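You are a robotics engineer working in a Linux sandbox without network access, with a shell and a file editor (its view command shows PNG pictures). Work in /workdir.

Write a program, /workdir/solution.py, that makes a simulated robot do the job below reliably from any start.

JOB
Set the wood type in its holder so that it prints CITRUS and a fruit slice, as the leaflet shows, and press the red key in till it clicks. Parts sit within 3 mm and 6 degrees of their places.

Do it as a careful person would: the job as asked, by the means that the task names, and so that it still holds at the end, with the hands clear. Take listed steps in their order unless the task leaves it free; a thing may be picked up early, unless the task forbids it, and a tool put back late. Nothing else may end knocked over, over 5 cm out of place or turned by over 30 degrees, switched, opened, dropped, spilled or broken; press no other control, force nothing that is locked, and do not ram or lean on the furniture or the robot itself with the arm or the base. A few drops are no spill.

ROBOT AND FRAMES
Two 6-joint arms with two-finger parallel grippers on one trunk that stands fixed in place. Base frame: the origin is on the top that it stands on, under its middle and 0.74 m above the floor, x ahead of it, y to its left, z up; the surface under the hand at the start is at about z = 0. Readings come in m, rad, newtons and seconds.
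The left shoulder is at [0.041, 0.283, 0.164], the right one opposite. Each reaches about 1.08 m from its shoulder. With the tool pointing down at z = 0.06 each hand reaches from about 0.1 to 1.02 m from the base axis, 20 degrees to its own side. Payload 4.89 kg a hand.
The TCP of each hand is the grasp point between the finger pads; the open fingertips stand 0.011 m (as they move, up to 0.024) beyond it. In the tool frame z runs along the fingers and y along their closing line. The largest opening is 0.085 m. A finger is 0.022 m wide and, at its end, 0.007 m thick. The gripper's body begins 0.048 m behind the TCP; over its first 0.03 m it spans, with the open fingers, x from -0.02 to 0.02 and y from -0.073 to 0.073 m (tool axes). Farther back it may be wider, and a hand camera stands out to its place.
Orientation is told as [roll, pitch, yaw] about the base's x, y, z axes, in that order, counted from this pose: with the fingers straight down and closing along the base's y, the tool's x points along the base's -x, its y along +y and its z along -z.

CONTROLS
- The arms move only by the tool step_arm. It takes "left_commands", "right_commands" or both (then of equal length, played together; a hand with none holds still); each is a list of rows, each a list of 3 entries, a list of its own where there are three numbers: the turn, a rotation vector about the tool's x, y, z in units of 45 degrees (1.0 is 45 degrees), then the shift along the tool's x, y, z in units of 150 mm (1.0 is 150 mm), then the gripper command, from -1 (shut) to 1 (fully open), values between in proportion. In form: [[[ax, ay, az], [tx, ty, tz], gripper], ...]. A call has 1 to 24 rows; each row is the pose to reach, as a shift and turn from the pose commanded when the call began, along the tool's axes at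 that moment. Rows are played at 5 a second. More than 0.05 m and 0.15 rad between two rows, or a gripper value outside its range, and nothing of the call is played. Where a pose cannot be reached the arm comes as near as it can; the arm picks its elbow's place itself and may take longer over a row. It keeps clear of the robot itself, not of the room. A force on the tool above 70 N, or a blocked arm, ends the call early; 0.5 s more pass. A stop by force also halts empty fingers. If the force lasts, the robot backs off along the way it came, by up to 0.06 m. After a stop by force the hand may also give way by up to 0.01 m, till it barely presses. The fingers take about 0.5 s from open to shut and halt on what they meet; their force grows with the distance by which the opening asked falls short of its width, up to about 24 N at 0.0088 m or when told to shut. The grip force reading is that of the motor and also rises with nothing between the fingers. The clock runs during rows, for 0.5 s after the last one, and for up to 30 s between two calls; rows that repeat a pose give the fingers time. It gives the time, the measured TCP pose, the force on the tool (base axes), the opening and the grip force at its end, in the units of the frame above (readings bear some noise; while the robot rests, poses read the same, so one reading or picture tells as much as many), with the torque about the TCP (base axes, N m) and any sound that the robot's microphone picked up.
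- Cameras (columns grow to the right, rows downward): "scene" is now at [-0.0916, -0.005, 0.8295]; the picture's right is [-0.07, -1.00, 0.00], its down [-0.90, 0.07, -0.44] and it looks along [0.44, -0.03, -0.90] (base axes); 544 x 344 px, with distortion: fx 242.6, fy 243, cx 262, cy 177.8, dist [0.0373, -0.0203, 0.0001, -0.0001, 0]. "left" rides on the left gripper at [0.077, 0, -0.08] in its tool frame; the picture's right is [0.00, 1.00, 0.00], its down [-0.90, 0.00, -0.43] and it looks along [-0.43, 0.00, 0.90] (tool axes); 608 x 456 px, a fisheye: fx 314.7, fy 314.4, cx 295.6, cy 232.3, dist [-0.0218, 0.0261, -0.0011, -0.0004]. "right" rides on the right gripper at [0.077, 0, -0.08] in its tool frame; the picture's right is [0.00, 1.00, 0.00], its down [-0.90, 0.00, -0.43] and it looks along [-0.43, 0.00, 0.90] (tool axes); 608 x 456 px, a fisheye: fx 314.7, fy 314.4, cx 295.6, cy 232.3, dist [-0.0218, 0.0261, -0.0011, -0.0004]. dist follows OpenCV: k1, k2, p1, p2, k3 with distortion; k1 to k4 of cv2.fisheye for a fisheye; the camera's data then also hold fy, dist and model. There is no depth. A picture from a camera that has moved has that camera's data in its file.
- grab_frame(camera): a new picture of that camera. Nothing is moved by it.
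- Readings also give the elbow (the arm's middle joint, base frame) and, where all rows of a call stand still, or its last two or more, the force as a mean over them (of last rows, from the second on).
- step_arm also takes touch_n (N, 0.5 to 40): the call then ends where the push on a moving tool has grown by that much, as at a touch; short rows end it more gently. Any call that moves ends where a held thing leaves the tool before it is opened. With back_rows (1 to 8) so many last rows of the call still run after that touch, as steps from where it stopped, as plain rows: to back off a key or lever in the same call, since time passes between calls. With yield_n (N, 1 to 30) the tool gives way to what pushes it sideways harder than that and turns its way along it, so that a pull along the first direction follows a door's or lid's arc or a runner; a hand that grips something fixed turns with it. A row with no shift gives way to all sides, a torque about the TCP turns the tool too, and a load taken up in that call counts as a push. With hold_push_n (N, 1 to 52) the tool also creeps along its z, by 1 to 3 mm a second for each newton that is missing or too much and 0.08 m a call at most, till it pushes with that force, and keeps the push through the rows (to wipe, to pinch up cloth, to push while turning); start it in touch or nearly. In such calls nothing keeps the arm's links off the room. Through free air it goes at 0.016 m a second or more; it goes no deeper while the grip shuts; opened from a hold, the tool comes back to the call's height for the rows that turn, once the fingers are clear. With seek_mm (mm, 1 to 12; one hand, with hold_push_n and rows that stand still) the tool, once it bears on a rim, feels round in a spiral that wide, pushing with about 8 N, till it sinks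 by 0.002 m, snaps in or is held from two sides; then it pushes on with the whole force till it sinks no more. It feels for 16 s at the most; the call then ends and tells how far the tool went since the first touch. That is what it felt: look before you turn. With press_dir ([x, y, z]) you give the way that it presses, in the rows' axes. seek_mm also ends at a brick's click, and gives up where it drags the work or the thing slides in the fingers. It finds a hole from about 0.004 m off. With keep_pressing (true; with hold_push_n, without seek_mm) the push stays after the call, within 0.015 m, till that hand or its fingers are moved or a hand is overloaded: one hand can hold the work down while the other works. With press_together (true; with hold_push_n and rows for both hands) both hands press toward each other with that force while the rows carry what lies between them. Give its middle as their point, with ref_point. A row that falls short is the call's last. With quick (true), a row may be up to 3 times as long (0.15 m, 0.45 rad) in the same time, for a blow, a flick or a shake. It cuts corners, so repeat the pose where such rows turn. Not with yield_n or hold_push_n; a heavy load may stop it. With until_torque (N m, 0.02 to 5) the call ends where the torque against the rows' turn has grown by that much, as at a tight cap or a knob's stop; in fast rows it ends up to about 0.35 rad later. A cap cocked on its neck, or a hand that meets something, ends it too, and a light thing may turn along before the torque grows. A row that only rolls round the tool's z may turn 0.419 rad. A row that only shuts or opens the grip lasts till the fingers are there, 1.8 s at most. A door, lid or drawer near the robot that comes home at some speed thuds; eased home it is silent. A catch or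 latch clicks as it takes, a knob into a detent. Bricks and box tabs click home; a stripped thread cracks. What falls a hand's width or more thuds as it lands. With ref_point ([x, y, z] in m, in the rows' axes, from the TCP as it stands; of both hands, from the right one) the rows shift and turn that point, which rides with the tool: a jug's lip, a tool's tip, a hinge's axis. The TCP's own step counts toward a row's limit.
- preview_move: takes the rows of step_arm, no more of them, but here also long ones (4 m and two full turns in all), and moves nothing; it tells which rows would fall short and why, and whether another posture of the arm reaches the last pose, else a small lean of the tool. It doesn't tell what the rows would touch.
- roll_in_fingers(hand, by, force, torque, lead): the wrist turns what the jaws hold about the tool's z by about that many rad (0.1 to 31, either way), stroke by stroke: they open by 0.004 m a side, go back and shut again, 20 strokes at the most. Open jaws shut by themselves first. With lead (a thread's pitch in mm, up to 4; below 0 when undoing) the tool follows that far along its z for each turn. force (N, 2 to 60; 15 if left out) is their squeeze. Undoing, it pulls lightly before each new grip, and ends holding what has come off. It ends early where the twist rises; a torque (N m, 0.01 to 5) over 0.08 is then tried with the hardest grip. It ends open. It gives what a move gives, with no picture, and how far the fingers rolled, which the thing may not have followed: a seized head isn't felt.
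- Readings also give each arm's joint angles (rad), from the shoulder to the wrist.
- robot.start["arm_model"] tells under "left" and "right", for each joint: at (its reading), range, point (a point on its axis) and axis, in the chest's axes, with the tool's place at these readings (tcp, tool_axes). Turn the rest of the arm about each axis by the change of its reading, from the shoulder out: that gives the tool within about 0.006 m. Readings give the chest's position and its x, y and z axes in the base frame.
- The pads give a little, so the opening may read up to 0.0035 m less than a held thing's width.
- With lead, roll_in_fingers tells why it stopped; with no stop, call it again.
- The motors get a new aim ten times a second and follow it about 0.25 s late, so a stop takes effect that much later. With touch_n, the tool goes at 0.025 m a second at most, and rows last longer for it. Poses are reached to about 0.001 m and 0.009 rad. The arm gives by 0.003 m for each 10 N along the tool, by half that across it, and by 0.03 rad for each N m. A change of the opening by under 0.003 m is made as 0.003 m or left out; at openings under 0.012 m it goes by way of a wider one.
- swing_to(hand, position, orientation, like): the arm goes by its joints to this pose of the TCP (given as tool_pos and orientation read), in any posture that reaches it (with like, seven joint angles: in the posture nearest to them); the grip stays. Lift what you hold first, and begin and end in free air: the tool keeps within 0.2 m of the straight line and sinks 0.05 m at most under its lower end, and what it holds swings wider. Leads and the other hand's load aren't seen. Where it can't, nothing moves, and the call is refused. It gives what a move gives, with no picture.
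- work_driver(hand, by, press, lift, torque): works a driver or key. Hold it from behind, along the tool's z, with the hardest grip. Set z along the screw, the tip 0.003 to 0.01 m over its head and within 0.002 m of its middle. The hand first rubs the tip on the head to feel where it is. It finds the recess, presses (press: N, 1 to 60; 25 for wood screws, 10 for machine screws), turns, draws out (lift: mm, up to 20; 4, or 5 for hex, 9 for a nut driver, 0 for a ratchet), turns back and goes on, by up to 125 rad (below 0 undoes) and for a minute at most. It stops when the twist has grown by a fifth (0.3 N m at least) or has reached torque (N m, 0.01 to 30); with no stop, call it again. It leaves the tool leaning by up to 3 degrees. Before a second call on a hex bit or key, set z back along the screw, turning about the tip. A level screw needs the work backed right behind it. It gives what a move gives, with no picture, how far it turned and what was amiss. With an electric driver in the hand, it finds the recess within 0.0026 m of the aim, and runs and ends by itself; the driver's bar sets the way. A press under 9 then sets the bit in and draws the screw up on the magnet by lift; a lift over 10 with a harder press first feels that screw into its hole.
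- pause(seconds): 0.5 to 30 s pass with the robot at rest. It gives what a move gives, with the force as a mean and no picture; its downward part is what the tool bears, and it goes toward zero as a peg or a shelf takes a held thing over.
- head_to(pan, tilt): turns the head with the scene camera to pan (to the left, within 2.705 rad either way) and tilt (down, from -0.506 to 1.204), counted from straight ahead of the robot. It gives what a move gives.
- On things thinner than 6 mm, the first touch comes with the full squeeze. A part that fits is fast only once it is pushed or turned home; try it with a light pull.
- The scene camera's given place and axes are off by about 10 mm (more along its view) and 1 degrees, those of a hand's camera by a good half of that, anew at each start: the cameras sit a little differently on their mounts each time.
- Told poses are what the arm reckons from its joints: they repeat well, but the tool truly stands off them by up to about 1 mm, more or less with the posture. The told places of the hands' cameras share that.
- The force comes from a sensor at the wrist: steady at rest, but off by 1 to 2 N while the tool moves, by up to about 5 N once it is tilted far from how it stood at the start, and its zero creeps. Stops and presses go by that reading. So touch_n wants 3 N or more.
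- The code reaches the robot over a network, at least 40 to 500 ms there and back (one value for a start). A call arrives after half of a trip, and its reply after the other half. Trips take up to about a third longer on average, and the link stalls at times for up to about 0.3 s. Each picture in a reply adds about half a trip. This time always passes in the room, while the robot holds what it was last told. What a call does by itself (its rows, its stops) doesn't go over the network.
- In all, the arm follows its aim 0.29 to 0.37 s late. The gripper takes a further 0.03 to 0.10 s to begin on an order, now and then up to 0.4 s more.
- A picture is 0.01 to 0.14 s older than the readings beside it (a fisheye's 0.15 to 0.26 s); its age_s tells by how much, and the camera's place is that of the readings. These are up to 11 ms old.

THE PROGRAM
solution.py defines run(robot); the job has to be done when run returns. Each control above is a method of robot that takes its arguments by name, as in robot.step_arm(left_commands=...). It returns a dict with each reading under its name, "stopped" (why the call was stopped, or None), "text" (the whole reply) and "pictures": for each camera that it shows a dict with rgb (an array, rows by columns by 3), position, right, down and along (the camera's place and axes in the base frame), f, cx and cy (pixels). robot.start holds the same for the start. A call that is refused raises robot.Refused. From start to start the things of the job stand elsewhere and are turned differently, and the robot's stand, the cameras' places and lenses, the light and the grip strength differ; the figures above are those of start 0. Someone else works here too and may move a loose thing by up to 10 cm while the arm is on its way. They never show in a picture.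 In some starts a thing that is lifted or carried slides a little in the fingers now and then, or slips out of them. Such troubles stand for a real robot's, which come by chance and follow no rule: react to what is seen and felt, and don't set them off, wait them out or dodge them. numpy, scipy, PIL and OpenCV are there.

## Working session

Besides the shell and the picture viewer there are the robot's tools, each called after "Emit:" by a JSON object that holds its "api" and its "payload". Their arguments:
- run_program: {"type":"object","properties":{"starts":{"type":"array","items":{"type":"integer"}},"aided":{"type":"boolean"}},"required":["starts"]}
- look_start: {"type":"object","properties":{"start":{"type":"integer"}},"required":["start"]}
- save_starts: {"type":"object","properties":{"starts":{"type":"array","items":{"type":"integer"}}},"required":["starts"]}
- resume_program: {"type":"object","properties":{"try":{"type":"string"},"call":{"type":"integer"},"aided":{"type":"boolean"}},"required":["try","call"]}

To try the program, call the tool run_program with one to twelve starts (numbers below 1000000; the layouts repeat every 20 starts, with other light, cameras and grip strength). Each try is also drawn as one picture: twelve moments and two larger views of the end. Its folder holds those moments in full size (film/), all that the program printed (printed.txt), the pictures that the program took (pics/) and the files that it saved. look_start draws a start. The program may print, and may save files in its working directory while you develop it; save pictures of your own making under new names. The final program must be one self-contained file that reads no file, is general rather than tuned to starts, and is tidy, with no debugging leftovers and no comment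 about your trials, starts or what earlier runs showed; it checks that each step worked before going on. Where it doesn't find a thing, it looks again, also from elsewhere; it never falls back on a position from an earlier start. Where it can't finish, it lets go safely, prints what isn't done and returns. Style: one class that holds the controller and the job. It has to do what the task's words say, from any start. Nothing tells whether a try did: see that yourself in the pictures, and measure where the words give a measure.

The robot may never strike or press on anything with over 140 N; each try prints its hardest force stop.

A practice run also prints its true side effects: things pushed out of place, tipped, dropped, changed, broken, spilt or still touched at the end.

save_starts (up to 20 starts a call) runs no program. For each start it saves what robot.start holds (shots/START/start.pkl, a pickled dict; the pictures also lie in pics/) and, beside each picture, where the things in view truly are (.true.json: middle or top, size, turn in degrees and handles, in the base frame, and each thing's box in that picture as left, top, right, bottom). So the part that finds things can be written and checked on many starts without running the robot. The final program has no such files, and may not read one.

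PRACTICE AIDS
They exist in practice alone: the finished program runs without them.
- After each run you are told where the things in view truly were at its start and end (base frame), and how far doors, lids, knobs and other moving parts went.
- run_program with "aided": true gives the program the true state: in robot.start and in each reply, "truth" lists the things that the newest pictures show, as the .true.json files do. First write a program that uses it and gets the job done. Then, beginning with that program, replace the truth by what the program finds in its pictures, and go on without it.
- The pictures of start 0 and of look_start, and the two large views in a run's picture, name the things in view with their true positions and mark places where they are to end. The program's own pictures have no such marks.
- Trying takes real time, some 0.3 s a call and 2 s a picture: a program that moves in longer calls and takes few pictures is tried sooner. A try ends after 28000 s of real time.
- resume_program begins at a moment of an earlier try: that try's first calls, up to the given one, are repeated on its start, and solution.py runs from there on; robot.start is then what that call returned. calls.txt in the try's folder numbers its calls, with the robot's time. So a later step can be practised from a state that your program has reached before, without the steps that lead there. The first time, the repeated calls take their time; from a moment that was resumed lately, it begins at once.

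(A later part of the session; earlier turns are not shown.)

```bash
cd /workdir && sed -n 1,420p ctl.py
```

```text
def raised(pose, by):
    return pose + [0, 0, by, 0, 0, 0]


def carried(pose, part, goal):
    """Where a hand that holds part at pose has to be for the part to be at goal."""
    R = goal.R @ part.R.T
    return np.r_[goal.p + R @ (pose[:3] - part.p), Rotation.from_matrix(R @ axes(pose) @ DOWN).as_euler('xyz')]


def grasp_pose(tips, yaw, pitch, width):
    """The pose that has the middle of the fingertips at tips, once they have closed on width."""
    pose = np.r_[tips, 0, pitch, yaw]
    pose[:3] -= fingertip(width) * axes(pose)[:, 2]
    return pose


def tops(box):
    """Points on the highest face of a box."""
    R, p, half = box
    k = np.abs(R[2]).argmax()
    spans = [[np.sign(R[2, i]) * half[i]] if i == k else np.linspace(-half[i], half[i], int(half[i] / (1.5 * MM)) + 2)
             for i in range(3)]
    return np.stack(np.meshgrid(*spans), -1).reshape(-1, 3) @ R.T + p


def distance(points, box):
    R, p, half = box
    beyond = np.abs((points - p) @ R) - half
    return (np.linalg.norm(np.maximum(beyond, 0), axis=1) + np.minimum(beyond.max(1), 0)).min(initial=1.0)


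# ---------------------------------------------------------------- the job

TRAVEL_Z = 0.088
CLEAR_Z = 0.40
GRIP_HEIGHT = 11.5 * MM
TIP_FROM, TIP_TO = np.radians([-35, 55])
FIRST_SURVEY = [(0.39, 0.24, 0, 0), (0.39, 0.02, 0, 0), (0.39, -0.22, 0, 0), (0.22, -0.2, 0.25, 0), (0.22, 0, 0.25, 0),
                (0.24, 0.19, 0.25, 0)]
SECOND_SURVEY = [(0.35, 0.32, 0, -0.6), (0.38, 0.13, 0, 0), (0.38, -0.1, 0, 0), (0.36, -0.28, 0, 0.6),
                 (0.2, -0.22, 0.3, 1.2), (0.16, -0.06, 0.3, 0.5), (0.2, 0.1, 0.3, -1.0)]


class Stuck(Exception):
    """The job can't go on."""


class TypeSetter:
    """Works with one hand at a time, while the other arm is swung out of the way."""

    def __init__(self, robot):
        self.robot, self.reply = robot, robot.start
        self.bases = {hand: np.array(robot.start['arm_model'][hand]['point'][0][:2]) for hand in SIDE}
        self.aims = {hand: np.r_[self.reply[hand + '_tool_pos'], self.reply[hand + '_orientation']] for hand in SIDE}
        self.openings = dict.fromkeys(SIDE, SPAN)
        self.hand, self.mounts = 'right', {}
        self.holder, self.held, self.loose, self.placed = None, None, [], []
        self.last_seen, self.fallen = {}, set()
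        self.key_top, self.clicked = None, False
        self.floor = level_grid((-0.1, -0.65), (0.7, 0.65), 5 * MM, 0)
        self.bare = np.zeros(self.floor.shape[:2], bool)

    # ------------------------------------------------------------ moving

    @property
    def aim(self):
        return self.aims[self.hand]

    @property
    def pose(self):
        pose = np.r_[self.reply[self.hand + '_tool_pos'], self.reply[self.hand + '_orientation']]
        pose[5] = self.aim[5] + wrap(pose[5] - self.aim[5])
        return pose

    @property
    def opening(self):
        return self.reply[self.hand + '_opening']

    def unwound(self, pose):
        """The pose, with its yaw counted so that the wrist stays within its range."""
        wrist = (pose[:3] - 0.242 * axes(pose)[:, 2])[:2] - self.bases[self.hand]
        middle = heading(wrist) + SIDE[self.hand] * np.arcsin(min(1, 0.134 / np.linalg.norm(wrist)))
        return np.r_[pose[:5], middle + wrap(pose[5] - middle)]

    def rows(self, poses):
        here, grip = axes(self.aim), 2 * self.openings[self.hand] / SPAN - 1
        return {self.hand + '_commands': [
            [(Rotation.from_matrix(here.T @ axes(pose)).as_rotvec() / (np.pi / 4)).tolist(),
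             (here.T @ (pose[:3] - self.aim[:3]) / 0.15).tolist(), float(grip)] for pose in poses]}

    def path(self, goals, step, twist):
        poses = [self.aim]
        for goal in goals:
            start, way = poses[-1], goal - poses[-1]
            count = int(np.ceil(max(np.linalg.norm(way[:3]) / step, np.linalg.norm(way[3:]) / twist, 1)))
            poses += [start + way * k / count for k in range(1, count + 1)]
        return poses[1:]

    def move(self, *goals, step=0.035, rest=2, **options):
        """Goes through the goals on straight lines. Tells whether nothing stopped the hand."""
        poses = self.path(goals, step, 0.12)
        poses += poses[-1:] * rest
        for first in range(0, len(poses), 24):
            self.reply = self.robot.step_arm(**self.rows(poses[first:first + 24]), **options)
            self.aims[self.hand] = poses[first:first + 24][-1]
            self.clicked |= any(sound in str(self.reply.get('heard')) for sound in ('snap', 'click'))
            if self.reply['stopped']:
                self.aims[self.hand] = self.pose
                return False
        miss = self.pose - self.aim
        if rest and np.abs(miss[:3]).max() > 3 * MM:
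            self.aims[self.hand] = self.pose
        elif rest and not options:
            self.aims[self.hand] = self.aim + miss / 4
        return True

    def rise(self):
        for _ in range(3):
            if self.pose[2] < TRAVEL_Z - 3 * MM:
                self.move(np.r_[self.aim[:2], TRAVEL_Z, self.aim[3:]], step=0.015)

    def route(self, start, goal):
        """The way from start to goal that passes over everything on the table."""
        goal, height = self.unwound(goal), max(start[2], goal[2], TRAVEL_Z)
        stops = [np.r_[pose[:2], height, pose[3:]] for pose in (start, goal) if pose[2] < height - MM]
        return stops + [goal]

    def travel(self, goal):
        return self.move(*self.route(self.aim, goal)) and np.linalg.norm(self.pose[:3] - goal[:3]) < 8 * MM

    def reaches(self, *goals):
        stops = [self.aim]
        for goal in goals:
            stops += self.route(stops[-1], goal)
        poses = self.path(stops[1:], 1.0, 1.5)
        return len(poses) <= 24 and 'every row is in reach' in self.robot.preview_move(**self.rows(poses))['text']

    def grip(self, opening):
        self.openings[self.hand] = opening
        self.move(self.aim, rest=2)

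    def swing(self, angles):
        """Swings the raised arm round its base, outward from straight ahead."""
        side, base = SIDE[self.hand], self.bases[self.hand]
        poses = [np.r_[base + (turn(side * angle * UP) @ [0.42, -side * 0.134, 0])[:2], CLEAR_Z, 0, 0, side * angle]
                 for angle in angles]
        if not self.move(np.r_[self.aim[:2], CLEAR_Z, self.aim[3:]], *poses, step=0.045, rest=0):
            raise Stuck(f'the {self.hand} arm met something while it was raised')

    def park(self):
        self.swing(np.linspace(0, 2.5, 11))

    def change_hands(self):
        self.travel(self.over_holder(0, 0.2))
        self.park()
        self.hand = 'left' if self.hand == 'right' else 'right'
        self.swing(np.linspace(2.5, 0, 11))
        self.move(self.over_holder(0, CLEAR_Z), rest=0)
        if self.hand not in self.mounts:
            self.find_holder()
        self.travel(self.over_holder(0, TRAVEL_Z))

    def over_holder(self, yaw, z):
        return np.r_[self.holder.p[:2], z, 0, 0, yaw]

    # ------------------------------------------------------------ looking

    def look(self):
        picture = self.robot.grab_frame(camera=self.hand)['pictures'][self.hand]
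        shot = make_shot(picture, self.mounts.get(self.hand, np.zeros(6)))
        shot.blinds = hand_boxes(self.pose, self.opening, MM if self.hand in self.mounts else 5 * MM)[:7]
        return shot

    def find_holder(self):
        """Finds the holder, and from it how this hand's camera sits on its mount."""
        self.openings[self.hand] = SPAN
        for x, y in ((0.33, 0), (0.3, -0.1), (0.3, 0.1), (0.38, 0), (0.24, 0)):
            self.travel(np.array([x, y, 0.2, 0, 0.25, 0]))
            shots = [self.look()]
            holder = spot_holder(shots[0])
            if holder is None:
                continue
            self.holder = body('holder', holder.R, holder.p * [1, 1, 0])
            for yaw in SIDE[self.hand] * np.array([0, 0.8, 1.57, -0.6, -1.57]):
                self.travel(self.over_holder(yaw, 0.1))
                shots.append(self.look())
            mount, holder = calibrate(shots, self.holder)
            if holder.support > 0.8:
                self.mounts[self.hand], self.holder = mount, holder
                return
        raise Stuck('the holder was not found')

    def fixtures(self, margin):
        return holder_boxes(self.holder, margin) + [box_of(self.slot(name), margin) for name in self.placed]

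    def note(self, shot, reach=0.22):
        """Remembers the bare table and the loose parts that a picture shows."""
        if self.held:
            shot.blinds.append(box_of(self.in_hand(), 3 * MM))
        blinds = self.fixtures(1.5 * MM)
        near = np.linalg.norm(self.floor[..., :2] - shot.p[:2], axis=-1) < 1.3 * shot.p[2]
        bare = (sample(blur(shot.table, 1), project(shot, self.floor)) > 0.7) & in_sight(shot, self.floor, blinds) & near
        patches = ndimage.label(ndimage.binary_erosion(bare))[0]
        large = (np.bincount(patches.ravel()) > 150)[patches] & (patches > 0)
        self.bare |= ndimage.binary_dilation(large)
        self.loose = [part for part in self.loose if not large[self.cells_near(part.p, 8 * MM)].all()]
        seen = []
        for centre, red in seeds(shot, blinds, min(reach, 1.6 * shot.p[2])):
            names = [name for name in WIDTH if (name == 'key') == red and name not in self.placed]
            fits = recognise(shot, blinds, centre, names, self.fallen) if names else []
            if fits and fits[0].score > (0.92 if red else 0.85) and fits[0].support > 0.68:
                part = fits[0]
                part.merit = part.score + 0.2 * part.support - 0.5 * np.linalg.norm(part.p - shot.p)
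                self.remember(part)
                seen.append(part)
        return seen

    def cells_near(self, point, reach):
        return np.linalg.norm(self.floor[..., :2] - point[:2], axis=-1) < reach

    def remember(self, part):
        there = [other for other in self.loose if np.linalg.norm((other.p - part.p)[:2]) < 15 * MM]
        if all(other.merit < part.merit + 0.03 for other in there):
            self.forget(part)
            self.loose.append(part)

    def forget(self, part):
        self.loose = [other for other in self.loose if np.linalg.norm((other.p - part.p)[:2]) >= 15 * MM]

    def known(self, name):
        return max((part for part in self.loose if part.name == name), key=lambda part: part.merit, default=None)

    def survey(self, stops, wanted=None):
        """Looks at the table from each stop, or until the wanted part is seen."""
        self.openings[self.hand] = SPAN
        for pose in stops:
            if self.reaches(pose) and self.travel(pose):
                self.note(self.look())
            if self.known(wanted):
                break
        self.travel(self.over_holder(0, 0.2))

    def stops(self, table):
        side = SIDE[self.hand]
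        return [np.array([x, side * y, 0.2, 0, pitch, side * yaw]) for x, y, pitch, yaw in table]

    def locate(self, name):
        for attempt in range(3):
            if not self.known(name):
                if attempt == 2:
                    self.change_hands()
                stops = self.stops(SECOND_SURVEY + (FIRST_SURVEY if attempt or name in self.last_seen else []))
                near = self.last_seen.get(name, self.aim)[:2]
                self.survey(sorted(stops, key=lambda pose: np.linalg.norm(pose[:2] - [0.05, 0] - near)), name)
        if not self.known(name):
            raise Stuck(f'the {name} was not found')
        self.last_seen[name] = self.known(name).p
        return self.known(name)

    def in_hand(self):
        R = axes(self.pose)
        return body(self.held.name, R @ self.held.R, self.pose[:3] + R @ self.held.p)

    def hold(self, part):
        R = axes(self.pose)
        self.held = body(part.name, R.T @ part.R, R.T @ (part.p - self.pose[:3]))

    def holds(self):
        """Tells whether the part is still between the pads."""
        if self.held and self.reply['stopped']:
            self.grip(0)
        if self.held and self.opening < 8 * MM:
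            self.fallen.add(self.held.name)
            self.last_seen[self.held.name] = self.pose[:3]
            self.held = None
        return self.held is not None

    def check_hold(self, shot):
        """Follows the held part if it has slid between the pads. Tells whether it was made out."""
        R, part = axes(self.pose), self.in_hand()
        edges_of = part_edges if part.name == 'key' or part.R[2, 2] < 0.5 else sign_edges

        def fit(start, spread, reaches):
            return align([shot], lambda x: nudged(start, R @ x[:3], R @ x[3:]), spread, edges_of, reaches)

        support = fit(part, [0.3 * MM] * 3 + [0.005] * 3, (2, 1.5))[2]
        if support < 0.75:
            starts = [nudged(part, R @ [x * MM, 0, z * MM], pitch * R[:, 1])
                      for x, z, pitch in itertools.product((0, -4, 4), (0, 4), (0, -0.3, 0.3))]
            slid, _, better = max((fit(start, [3 * MM, 0.5 * MM, 3 * MM, 0.01, 0.15, 0.01], (6, 4, 2, 1.5))
                                   for start in starts), key=lambda result: result[2])
            if better > support + 0.15:
                self.hold(slid)
                support = better
        return support > 0.55

    def is_set(self, shot, name):
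        """Whether the picture shows a block seated at its place in the holder."""
        slot = self.slot(name)
        _, x, support = align([shot], lambda x: nudged(slot, slot.R @ [x[0], x[1], 0], x[2] * UP), [3 * MM, MM, 0.03],
                              sign_edges, (5, 3, 1.5))
        return support > 0.65 and (np.abs(x) < [2.5 * MM, 1.5 * MM, 0.06]).all()

    # ------------------------------------------------------------ planning

    def obstacles(self, without=None):
        """Points on the tops of all things. Whatever isn't known to be low is taken to rise as a leaflet does."""
        known = self.bare.copy()
        for thing, half in [(self.holder, PLINTH)] + [(part, SHAPES[part.name].half + RELIEF) for part in self.loose]:
            known |= (np.abs((self.floor + thing.p[2] * UP - thing.p) @ thing.R) < half + 15 * MM).all(-1)
        inward = ndimage.distance_transform_edt(~known) * 5 * MM
        strange = (inward > 0) & (inward < 0.1) & (self.floor[..., 0] > 0.14)
        heights = np.minimum(2.75 * inward[strange], np.where(self.floor[strange][:, 0] > 0.36, 0.27, 0.03))
        others = [box_of(part) for part in self.loose if without is None or np.linalg.norm(part.p - without.p) > 15 * MM]
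        return np.concatenate([self.floor[strange] + heights[:, None] * UP] + [tops(box) for box in self.fixtures(0) + others])

    @staticmethod
    def room(points, pose, opening):
        """By how much the hand keeps more than its due distance from the points."""
        points = points[np.linalg.norm(points[:, :2] - pose[:2], axis=1) < 0.14 + 0.25 * abs(pose[4])]
        return min(distance(points, box) - due * MM
                   for box, due in zip(hand_boxes(pose, opening), (0.6, 0.6, 0.6, 0.6, 4, 4, 8, 8, 8, 10)))

    def slot(self, name):
        """A part's place in the holder, where the row starts at the right wall."""
        before = sum(WIDTH[other] + 0.2 for other in ROW[:ROW.index(name)])
        x = MOUTH[0] - (0.3 + before + WIDTH[name] / 2) * MM
        return body(name, self.holder.R, self.holder.p + self.holder.R @ [x, 0, BED + SHAPES[name].half[2]])

    def grasps(self, part):
        """The ways to take a part: to set it, to tip it a quarter turn toward face up, or only to move it."""
        poses = twins(part)
        if part.name == 'key' and self.key_top is not None:
            poses = [twin for twin in poses if twin.R[:, 2] @ self.key_top > -0.5]
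        for twin, k, sign in itertools.product(poses, range(3), (-1, 1)):
            if abs(twin.R[2, k]) > 0.2:
                continue
            _, middle, half = box_of(twin)
            width, yaw = 2 * half[k], heading(sign * twin.R[:, k]) - np.pi / 2
            ahead = turn(yaw * UP)[:, 0]
            depth = rest_height(twin.name, twin.R)
            foot = np.r_[middle[:2], twin.p[2] - depth]
            overhang = max(0, 13 * MM - np.abs(ahead @ twin.R) @ half)
            ways = []
            if twin.R[2, 2] > 0.9 and k == 1:
                ways.append(('set', 0, foot + GRIP_HEIGHT * UP - overhang * twin.R[:, 0], 0))
            if k < 2 and (twin.R[:, 2] @ ahead < -0.9 or twin.R[2, 2] < -0.9):
                depths = depth, rest_height(twin.name, turn(np.pi / 2 * np.cross(UP, ahead)) @ twin.R)
                need = 2.5 * MM + 11 * MM * np.abs(np.sin([TIP_FROM, TIP_TO])) - depths
                ways.append(('tip', 1, twin.p + need[0] * UP - need[1] * ahead, TIP_FROM))
            for pitch, shift in ((0, 0), (0, 1), (0, -1), (0.3, 0), (-0.3, 0), (0.6, 0)) if twin is poses[0] else ():
                height = max(depth - 3 * MM, 3 * MM + 11 * MM * abs(np.sin(pitch)), GRIP_HEIGHT * (foot[2] > BED - 2 * MM))
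                ways.append(('move', 2 + 2 * abs(pitch) + 0.3 * abs(shift), foot + height * UP + shift * overhang * ahead, pitch))
            for use, cost, tips, pitch in ways:
                yield Record(use=use, cost=cost, part=twin, width=width,
                             pose=self.unwound(grasp_pose(tips, yaw, pitch, width)))

    def next_turn(self, use, part, pose):
        """How a part that the hand holds at pose is best laid down, so that it is easy to take again."""
        side = SIDE[self.hand]
        yaw = -side * np.pi / 2
        R = turn((yaw - pose[5]) * UP) @ part.R
        if use == 'tip':
            R = turn(np.pi / 2 * np.array([side, 0, 0])) @ R
        elif abs(part.R[2, 2]) < 0.9:
            R = turn((-yaw - heading(part.R[:, 2])) * UP) @ part.R
        elif part.R[2, 2] > 0 and abs(pose[4]) > 0.1:
            R = turn(wrap(yaw * np.sign(pose[4]) - pose[5]) * UP) @ part.R
        return R

    def free_spot(self, part, pose, R, points):
        """A free place on the table, within reach, for a part that the hand holds at pose and lays down turned to R."""
        places = level_grid((0.14, -0.2), (0.4, 0.201), 0.02, rest_height(part.name, R)).reshape(-1, 3)
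        tried = 0
        for place in places[np.argsort(np.linalg.norm(places[:, :2] - [0.32, 0], axis=1))]:
            if tried == 8 or np.linalg.norm(points[:, :2] - place[:2], axis=1).min() < 0.038:
                continue
            goal = body(part.name, R, place)
            poses = [carried(pose, part, goal)]
            if R[2, 2] < 0.9:
                poses += [grasp_pose(place, -SIDE[self.hand] * np.pi / 2, pitch, 0.03) for pitch in (TIP_FROM, TIP_TO)]
            if min(self.room(points, other, 0.044) for other in poses) > 3 * MM:
                tried += 1
                if self.reaches(pose, poses[0]):
                    return goal
        return None

    def plan(self, part):
        """The best grasp that this hand has room and reach for, with the part's next place."""
        points, grasps = self.obstacles(part), []
        for grasp in self.grasps(part):
            for spare in (14, 10, 7, 4.5) if self.room(points, grasp.pose, grasp.width) > 0 else ():
                grasp.opening = grasp.width + spare * MM
                room = self.room(points, grasp.pose, grasp.opening)
                if room > 0:
                    grasp.cost += 0.05 * abs(grasp.pose[5] - self.aim[5]) + (12 / spare) ** 2 / 3 - 50 * min(room, 0.005)
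                    grasps.append(grasp)
                    break
        for grasp in sorted(grasps, key=lambda grasp: grasp.cost):
            if grasp.use == 'set':
                grasp.goal = self.slot(part.name)
                if self.reaches(grasp.pose, carried(grasp.pose, grasp.part, grasp.goal)):
                    return grasp
            elif self.reaches(grasp.pose):
                R = self.next_turn(grasp.use, grasp.part, grasp.pose)
                grasp.goal = self.free_spot(grasp.part, grasp.pose, R, points)
                if grasp.goal:
                    return grasp
        return None

    # ------------------------------------------------------------ handling

    def approach(self, name):
        """Hovers over a part where it was seen a moment ago, and gives the grasp to take it with."""
        changed = False
        for _ in range(10):
            part = self.locate(name)
```

```bash
cd /workdir && sed -n 420,600p ctl.py; cat dev.py; cat sumlog.py lg.sh mk.sh; cat v/show.py
```

```text
            part = self.locate(name)
            grasp = self.plan(part)
            if grasp:
                self.openings[self.hand] = grasp.opening
                self.travel(np.r_[grasp.pose[:2], TRAVEL_Z, grasp.pose[3:]])
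                self.forget(part)
                seen = [other for other in self.note(self.look(), 0.15) if other.name == name]
                for twin in (twin for other in seen for twin in twins(other)):
                    if np.linalg.norm(twin.p - grasp.part.p) < 5 * MM and np.trace(twin.R.T @ grasp.part.R) > 2.99:
                        grasp.pose, grasp.part = self.unwound(carried(grasp.pose, grasp.part, twin)), twin
                        return grasp
            elif np.linalg.norm(self.aim[:2] - self.holder.p[:2]) > 0.01:
                self.travel(self.over_holder(0, TRAVEL_Z))
            elif not changed:
                self.change_hands()
                changed = True
            else:
                break
        raise Stuck(f'neither hand can get at the {name}')

    def pick_up(self, grasp):
        top = tops(box_of(grasp.part))[:, 2].max()
        tips = grasp.pose[2] - fingertip(grasp.opening) * np.cos(grasp.pose[4]) - 11 * MM * abs(np.sin(grasp.pose[4]))
        above = raised(grasp.pose, top + 5 * MM - tips)
        if self.move(above, step=0.02, rest=1) and self.move(grasp.pose, step=0.005, rest=1, touch_n=5):
            self.grip(0)
            if -4.5 * MM < self.opening - grasp.width < 1.5 * MM:
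                self.forget(grasp.part)
                self.hold(grasp.part)
                self.held.p[1] = 0
                self.rise()
                return self.holds()
            self.grip(max(grasp.opening, self.opening + 5 * MM))
        self.rise()
        return False

    def let_go(self, opening):
        self.grip(opening)
        self.held = None
        self.rise()

    def above(self, goal):
        """The hand's pose that has the held part at goal, without leaning the fingers sideways."""
        pose = self.unwound(carried(self.pose, self.in_hand(), goal))
        pose[3] = 0
        return pose

    def carry(self, goal):
        """Brings the held part over goal and looks at it. Gives the picture, unless the part was lost."""
        hover = self.above(goal)
        for _ in range(2):
            if self.holds() and self.travel(np.r_[hover[:2], TRAVEL_Z, hover[3:]]):
                break
        return self.look() if self.holds() else None

    def put_down(self, goal):
        for _ in range(3):
            shot = self.carry(goal)
            if shot is None:
                return
            self.check_hold(shot)
            self.note(shot, 0.15)
            points = self.obstacles()
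            if np.linalg.norm(points[:, :2] - goal.p[:2], axis=1).min() > 0.03:
                break
            goal = self.free_spot(self.in_hand(), self.aim, goal.R, points) or goal
        if self.move(self.above(nudged(goal, 12 * MM * UP)), step=0.02, rest=0):
            self.move(self.above(nudged(goal, -4 * MM * UP)), step=0.002, touch_n=3)
        if self.holds():
            goal.merit = 0
            self.loose.append(goal)
            if goal.name == 'key' and self.key_top is not None:
                self.key_top = goal.R[:, 2]
            self.let_go(self.opening + 14 * MM)

    def set_aside(self):
        """Lays the held part on the table, to take it afresh."""
        self.rise()
        if self.holds():
            part = self.in_hand()
            R = self.next_turn('move', body(part.name, levelled(part.R), part.p), self.aim * [1, 1, 1, 0, 0, 1])
            goal = self.free_spot(part, self.aim, R, self.obstacles())
            if goal is None:
                raise Stuck(f'there is no free place for the {part.name}')
            self.put_down(goal)

    def insert(self, name):
        """Lowers the held part into the holder a little to the left of its place, and slides it up to the row."""
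        slot, along = self.slot(name), self.holder.R[:, 0]
        entry = nudged(slot, -(0.6 if name == 'key' else 3) * MM * along)
        shot = self.carry(entry)
        if shot is None or not self.check_hold(shot):
            return False
        pose = self.above(slot)
        tips = pose[:3] + fingertip(self.opening) * axes(pose)[:, 2]
        if abs(pose[4]) > 0.1 or tips[2] < RIM[2] - MM or (tips - slot.p) @ along > WIDTH[name] * MM / 2 - 11 * MM:
            return False

        def height():
            return self.in_hand().p[2] - slot.p[2]

        if self.move(self.above(nudged(entry, 26 * MM * UP)), step=0.01, rest=1):
            self.move(self.above(entry), step=0.0025, rest=1, touch_n=8)
        if self.holds() and 7 * MM < height() < 13 * MM:
            self.move(self.aim, rest=1, hold_push_n=8, seek_mm=3)
        if not self.holds() or height() > 7 * MM:
            return False
        if name != 'key':
            self.move(self.aim + np.r_[(slot.p - self.in_hand().p) @ along * along, 0, 0, 0], step=0.002, touch_n=6)
        self.move(raised(self.aim, -max(height(), 0) - 3 * MM), step=0.002, touch_n=8 if name == 'key' else 4)
        if name == 'key' and height() < 1.2 * MM and not self.clicked:
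            self.hold(body(name, self.in_hand().R @ turn([0, np.pi, 0]), self.in_hand().p))
            self.key_top = -UP
            return False
        self.let_go(0.04)
        return True

    def press_key(self):
        """Presses the key with the shut fingers, harder each time, until it clicks."""
        self.grip(0)
        tips = self.slot('key').p + 10 * MM * UP - 4.5 * MM * self.holder.R[:, 0]
        pose = grasp_pose(tips, self.aim[5], 0, 0)
        self.move(raised(pose, 12 * MM), step=0.02, rest=1)
        self.move(raised(pose, -2 * MM), step=0.002, touch_n=4)
        for force in (12, 24, 36, 50):
            if not self.clicked:
                self.move(self.aim, rest=8, hold_push_n=force)
        self.rise()

    def set_part(self, name):
        for _ in range(14):
            grasp = self.approach(name)
            self.clicked = False
            if not self.pick_up(grasp):
                continue
            if grasp.use != 'set':
                self.put_down(grasp.goal)
            elif not self.insert(name):
                self.set_aside()
            else:
                if name == 'key' and not self.clicked:
                    self.press_key()
                if self.clicked if name == 'key' else self.is_set(self.look(), name):
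                    self.placed.append(name)
                    return
                raise Stuck(f'the {name} is not seated')
        raise Stuck(f'the {name} could not be set')

    def work(self):
        for self.hand in ('left', 'right'):
            self.swing([0])
        self.hand = 'left'
        self.park()
        self.hand = 'right'
        self.find_holder()
        self.survey(self.stops(FIRST_SURVEY))
        for name in ROW:
            self.set_part(name)
        self.openings[self.hand] = SPAN
        self.travel(self.over_holder(0, 0.1))
        shot = self.look()
        amiss = [name for name in ROW[:-1] if not self.is_set(shot, name)]
        if amiss:
            raise Stuck(f'not seen in place: {", ".join(amiss)}')

    def finish(self):
        """Lays down what is still held, and takes the hand away."""
        if self.held:
            self.set_aside()
        self.move(np.r_[self.aim[:2], max(self.aim[2], 0.22), self.aim[3:]])


def run(robot):
    job = TypeSetter(robot)
    try:
        job.work()
    except (Stuck, robot.Refused) as trouble:
        print(f'Not done: {trouble}. Still to set: {", ".join(ROW[len(job.placed):]) or "nothing"}.')
    job.finish()


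# ================= practice logging only
import sys, pickle, time, traceback, warnings
warnings.simplefilter('ignore')
LOG = open('log.txt', 'w')
def log(*a): print(*a, file=LOG, flush=True)
def r1(v, k=1000, n=1): return np.round(np.array(v) * k, n).tolist()
def desc(x):
    if isinstance(x, Record) and hasattr(x, 'use'):
        return '%s %s pose %s %s open %.0f' % (x.use, desc(x.part), r1(x.pose[:3]), r1(x.pose[3:], 57.3, 0), x.opening * 1000)
    if isinstance(x, Record) and hasattr(x, 'name'):
        return '%s@%s/%s' % (x.name, r1(x.p), r1(Rotation.from_matrix(x.R).as_euler('xyz'), 57.3)) + ''.join(' %s%.2f' % (k[:2], getattr(x, k)) for k in ('score', 'support') if hasattr(x, k))
    if isinstance(x, Record): return 'shot'
    if isinstance(x, np.ndarray): return str(r1(x[:3]) + r1(x[3:], 57.3, 0))
    if isinstance(x, list): return '[' + '; '.join(map(desc, x)) + ']'
    return str(x)
class Spy:
    def __init__(s, robot): s.r = robot; s.start = robot.start; s.Refused = robot.Refused; s.n = 0; s.pics = 0
    def __getattr__(s, k):
        def call(**kw):
            out = getattr(s.r, k)(**kw); s.n += 1
            if k == 'step_arm':
                h = 'left' if 'left_commands' in kw else 'right'
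                opt = {a: b for a, b in kw.items() if 'commands' not in a}
                extra = [(a, b) for a, b in out.items() if not a.startswith(('left_', 'right_', 'chest', 'head p', 'clock', 'stopped', 'text', 'pictures', 'truth', 'right joints', 'left joints'))]
                log('      #%d t%.1f %s n%d %s %s o%.1f F%s T%s' % (s.n, out['clock'], h[0], len(kw[h + '_commands']), r1(out[h + '_tool_pos']), r1(out[h + '_orientation'], 57.3), out[h + '_opening'] * 1000, r1(out[h + '_wrist_force'], 1), r1(out[h + '_wrist_torque'], 1, 2)), opt or '', (out['stopped'] or '').replace('the force on the tool changed by as much as was asked', 'TOUCH').split('; the com')[0][:150], extra or '')
            if k == 'preview_move' and 'every row is in' not in out['text']: log('      preview:', out['text'][:160].replace('\n', ' | '))
            if k == 'grab_frame': s.pic = out['pictures'][kw['camera']]; s.pics += 1
            return out
        return call
def trace(name, after=None):
    f = getattr(TypeSetter, name)
    def g(self, *a, **k):
        t = time.process_time()
        if not after: log('>', name, *map(desc, a))
        out = f(self, *a, **k)
        log('<', name, desc(out), after(self) if after else '', 'cpu%.1f' % (time.process_time() - t))
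        return out
    setattr(TypeSetter, name, g)
def saved(self):
    state = {k: v for k, v in vars(self).items() if k not in ('robot', 'floor')}
    state['reply'] = {k: v for k, v in self.reply.items() if k != 'pictures'}
    pickle.dump((self.robot.pic, state), open('s%03d.pkl' % self.robot.n, 'wb'))
    return 's%03d' % self.robot.n
trace('look', saved)
trace('note', lambda s: '')
trace('find_holder', lambda s: desc(s.holder) + str(r1(s.mounts[s.hand])))
trace('check_hold', lambda s: desc(s.held))
trace('plan', lambda s: '')
for n in ('set_part', 'pick_up', 'put_down', 'insert', 'press_key', 'change_hands', 'set_aside', 'is_set'): trace(n)
_align = align
def align(shots, place, spread, edges_of, reaches, blinds=()):
    out = _align(shots, place, spread, edges_of, reaches, blinds)
    if sys._getframe(1).f_code.co_name == 'is_set' or (sys._getframe(1).f_code.co_name == 'fit' and len(reaches) == 2): log('    align', r1(out[1]), round(out[2], 2))
    return out
_run = run
def run(robot):
    spy = Spy(robot)
    try: _run(spy)
    except Exception: log(traceback.format_exc()); print(traceback.format_exc()[-300:])
    log('END')
def resumed(robot, path):
    job = TypeSetter.__new__(TypeSetter)
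    vars(job).update(pickle.load(open(path, 'rb'))[1])
    job.robot = Spy(robot); job.floor = level_grid((-0.1, -0.65), (0.7, 0.65), 5 * MM, 0)
    return job
import sys,glob,re
for d in sorted(sum([glob.glob('runs/'+a) for a in sys.argv[1:]],[])):
    L=open(d+'/log.txt').read().split('\n'); o=[]
    for i,l in enumerate(L):
        if l.startswith('> set_part'): o.append('\n  '+l.split()[2]+':')
        elif l.startswith('> pick_up'): o.append(l.split()[2])
        elif l.startswith('< pick_up False'): o.append('MISS')
        elif l.startswith('< insert False'): o.append('INSERT-FAIL')
        elif l.startswith('> change_hands'): o.append('CHANGE')
        elif l.startswith('< plan None'): o.append('noplan')
        elif l.startswith('< check_hold False'): o.append('HOLD?')
        elif l.startswith('< is_set False'): o.append('NOTSET')
        elif l.startswith('> rescue'): o.append('RESCUE')
        elif 'Traceback' in l: o.append('CRASH')
        elif l.startswith('      #'):
            n=l.split()[0]
            if 'seek_mm' in l: o.append('seek')
            if 'heard' in l: o.append(re.search(r"'heard', ([^)]*)",l).group(1)+n)
            if 'stopped in' in l and 'TOUCH' not in l and 'seek_mm' not in l: o.append('STOP'+n+'['+l.split('hand):')[-1][:60]+']')
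            if 'out of reach' in l: o.append('OOR'+n)
    s=' '.join(o)
    s=re.sub(r'\n  (\w+): set (?=\n|$)',r'',s+' ')
    print(d[5:],s.replace('\n',' |'))
# usage: lg.sh run from_pattern nlines
grep -m1 -A$3 -- "$2" runs/$1/log.txt | sed -E 's/^ +//; s/ T\[[^]]*\]//; s/stopped in row [0-9]+ \((right|left) hand\)://; s/ cpu[0-9.]+//; s/, /,/g' | cut -c1-${4:-200}
cd /workdir; cat vis.py ctl.py > main.py; cat main.py dev.py > solution.py; python3 -m py_compile solution.py
import pickle,sys,numpy as np,cv2
sys.path.insert(0,'/workdir')
import main
from main import *
def load(f):
    pic,st=pickle.load(open('/workdir/runs/'+f+'.pkl','rb'))
    job=TypeSetter.__new__(TypeSetter); vars(job).update(st)
    job.floor = level_grid((-0.1, -0.65), (0.7, 0.65), 5 * MM, 0)
    shot=make_shot(pic,job.mounts.get(job.hand,np.zeros(6))); shot.rgb=pic['rgb']
    shot.blinds = hand_boxes(job.pose, job.opening, MM)[:7]
    return job,shot
def crop(shot,centre,parts=(),half=60,zoom=4,label='',edges_of=None,blinds=()):
    c=project(shot,np.array(centre)); x0,y0=int(c[0])-half,int(c[1])-half
    pad=cv2.copyMakeBorder(np.asarray(shot.rgb,np.uint8),400,400,400,400,cv2.BORDER_CONSTANT)
    t=cv2.resize(pad[y0+400:y0+400+2*half,x0+400:x0+400+2*half],None,fx=zoom,fy=zoom,interpolation=cv2.INTER_CUBIC)
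    for part in parts:
        for ch,pts,_,_ in (edges_of or part_edges)(part,shot):
            w=pts@part.R.T+part.p
            if not len(w): continue
            w=w[in_sight(shot,w,blinds)]
            for p in project(shot,w):
                cv2.circle(t,(int((p[0]-x0+0.5)*zoom),int((p[1]-y0+0.5)*zoom)),1,{'light':(0,255,0),'warm':(0,128,255),'lit':(255,0,255),'red':(0,255,255)}[ch],-1)
    cv2.putText(t,label,(5,20),0,0.6,(255,255,255),2)
    return t
def sheet(tiles,n,name):
    while len(tiles)%n: tiles.append(tiles[0]*0)
    cv2.imwrite('/workdir/v/'+name+'.png',np.vstack([np.hstack(tiles[i:i+n]) for i in range(0,len(tiles),n)])[...,::-1])
```

```bash
cd /workdir && python3 sumlog.py '020_*'
```

```text
020_start21  |  I: set INSERT-FAIL set NOTSET 
020_start22  |  R: set MISS set  |  slice: set seek  |  key: tip set 'snap'#244 
020_start23  |  I: set seek  |  U: move set  |  key: tip set INSERT-FAIL set 'snap'#226 
020_start24  |  C: set seek  |  I: move set seek  |  T: move set  |  slice: 
020_start25  |  T: set INSERT-FAIL set seek  |  S: set seek  |  slice: 
020_start26  |  U: set seek  |  S: set seek  |  slice: set STOP#175[ the held thing left the tool ] MISS set MISS set seek  |  key: move move tip set INSERT-FAIL set INSERT-FAIL set INSERT-FAIL set INSERT-FAIL set 'snap'#365 
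020_start27  |  I: set MISS set  |  key: tip set INSERT-FAIL set 'snap'#219 
020_start28  |  C: set seek  |  I: set INSERT-FAIL set seek  |  T: move set  |  R: move set  |  U: set seek  |  key: move move move tip set INSERT-FAIL set INSERT-FAIL tip tip set INSERT-FAIL set INSERT-FAIL set INSERT-FAIL tip tip set seek INSERT-FAIL 
```

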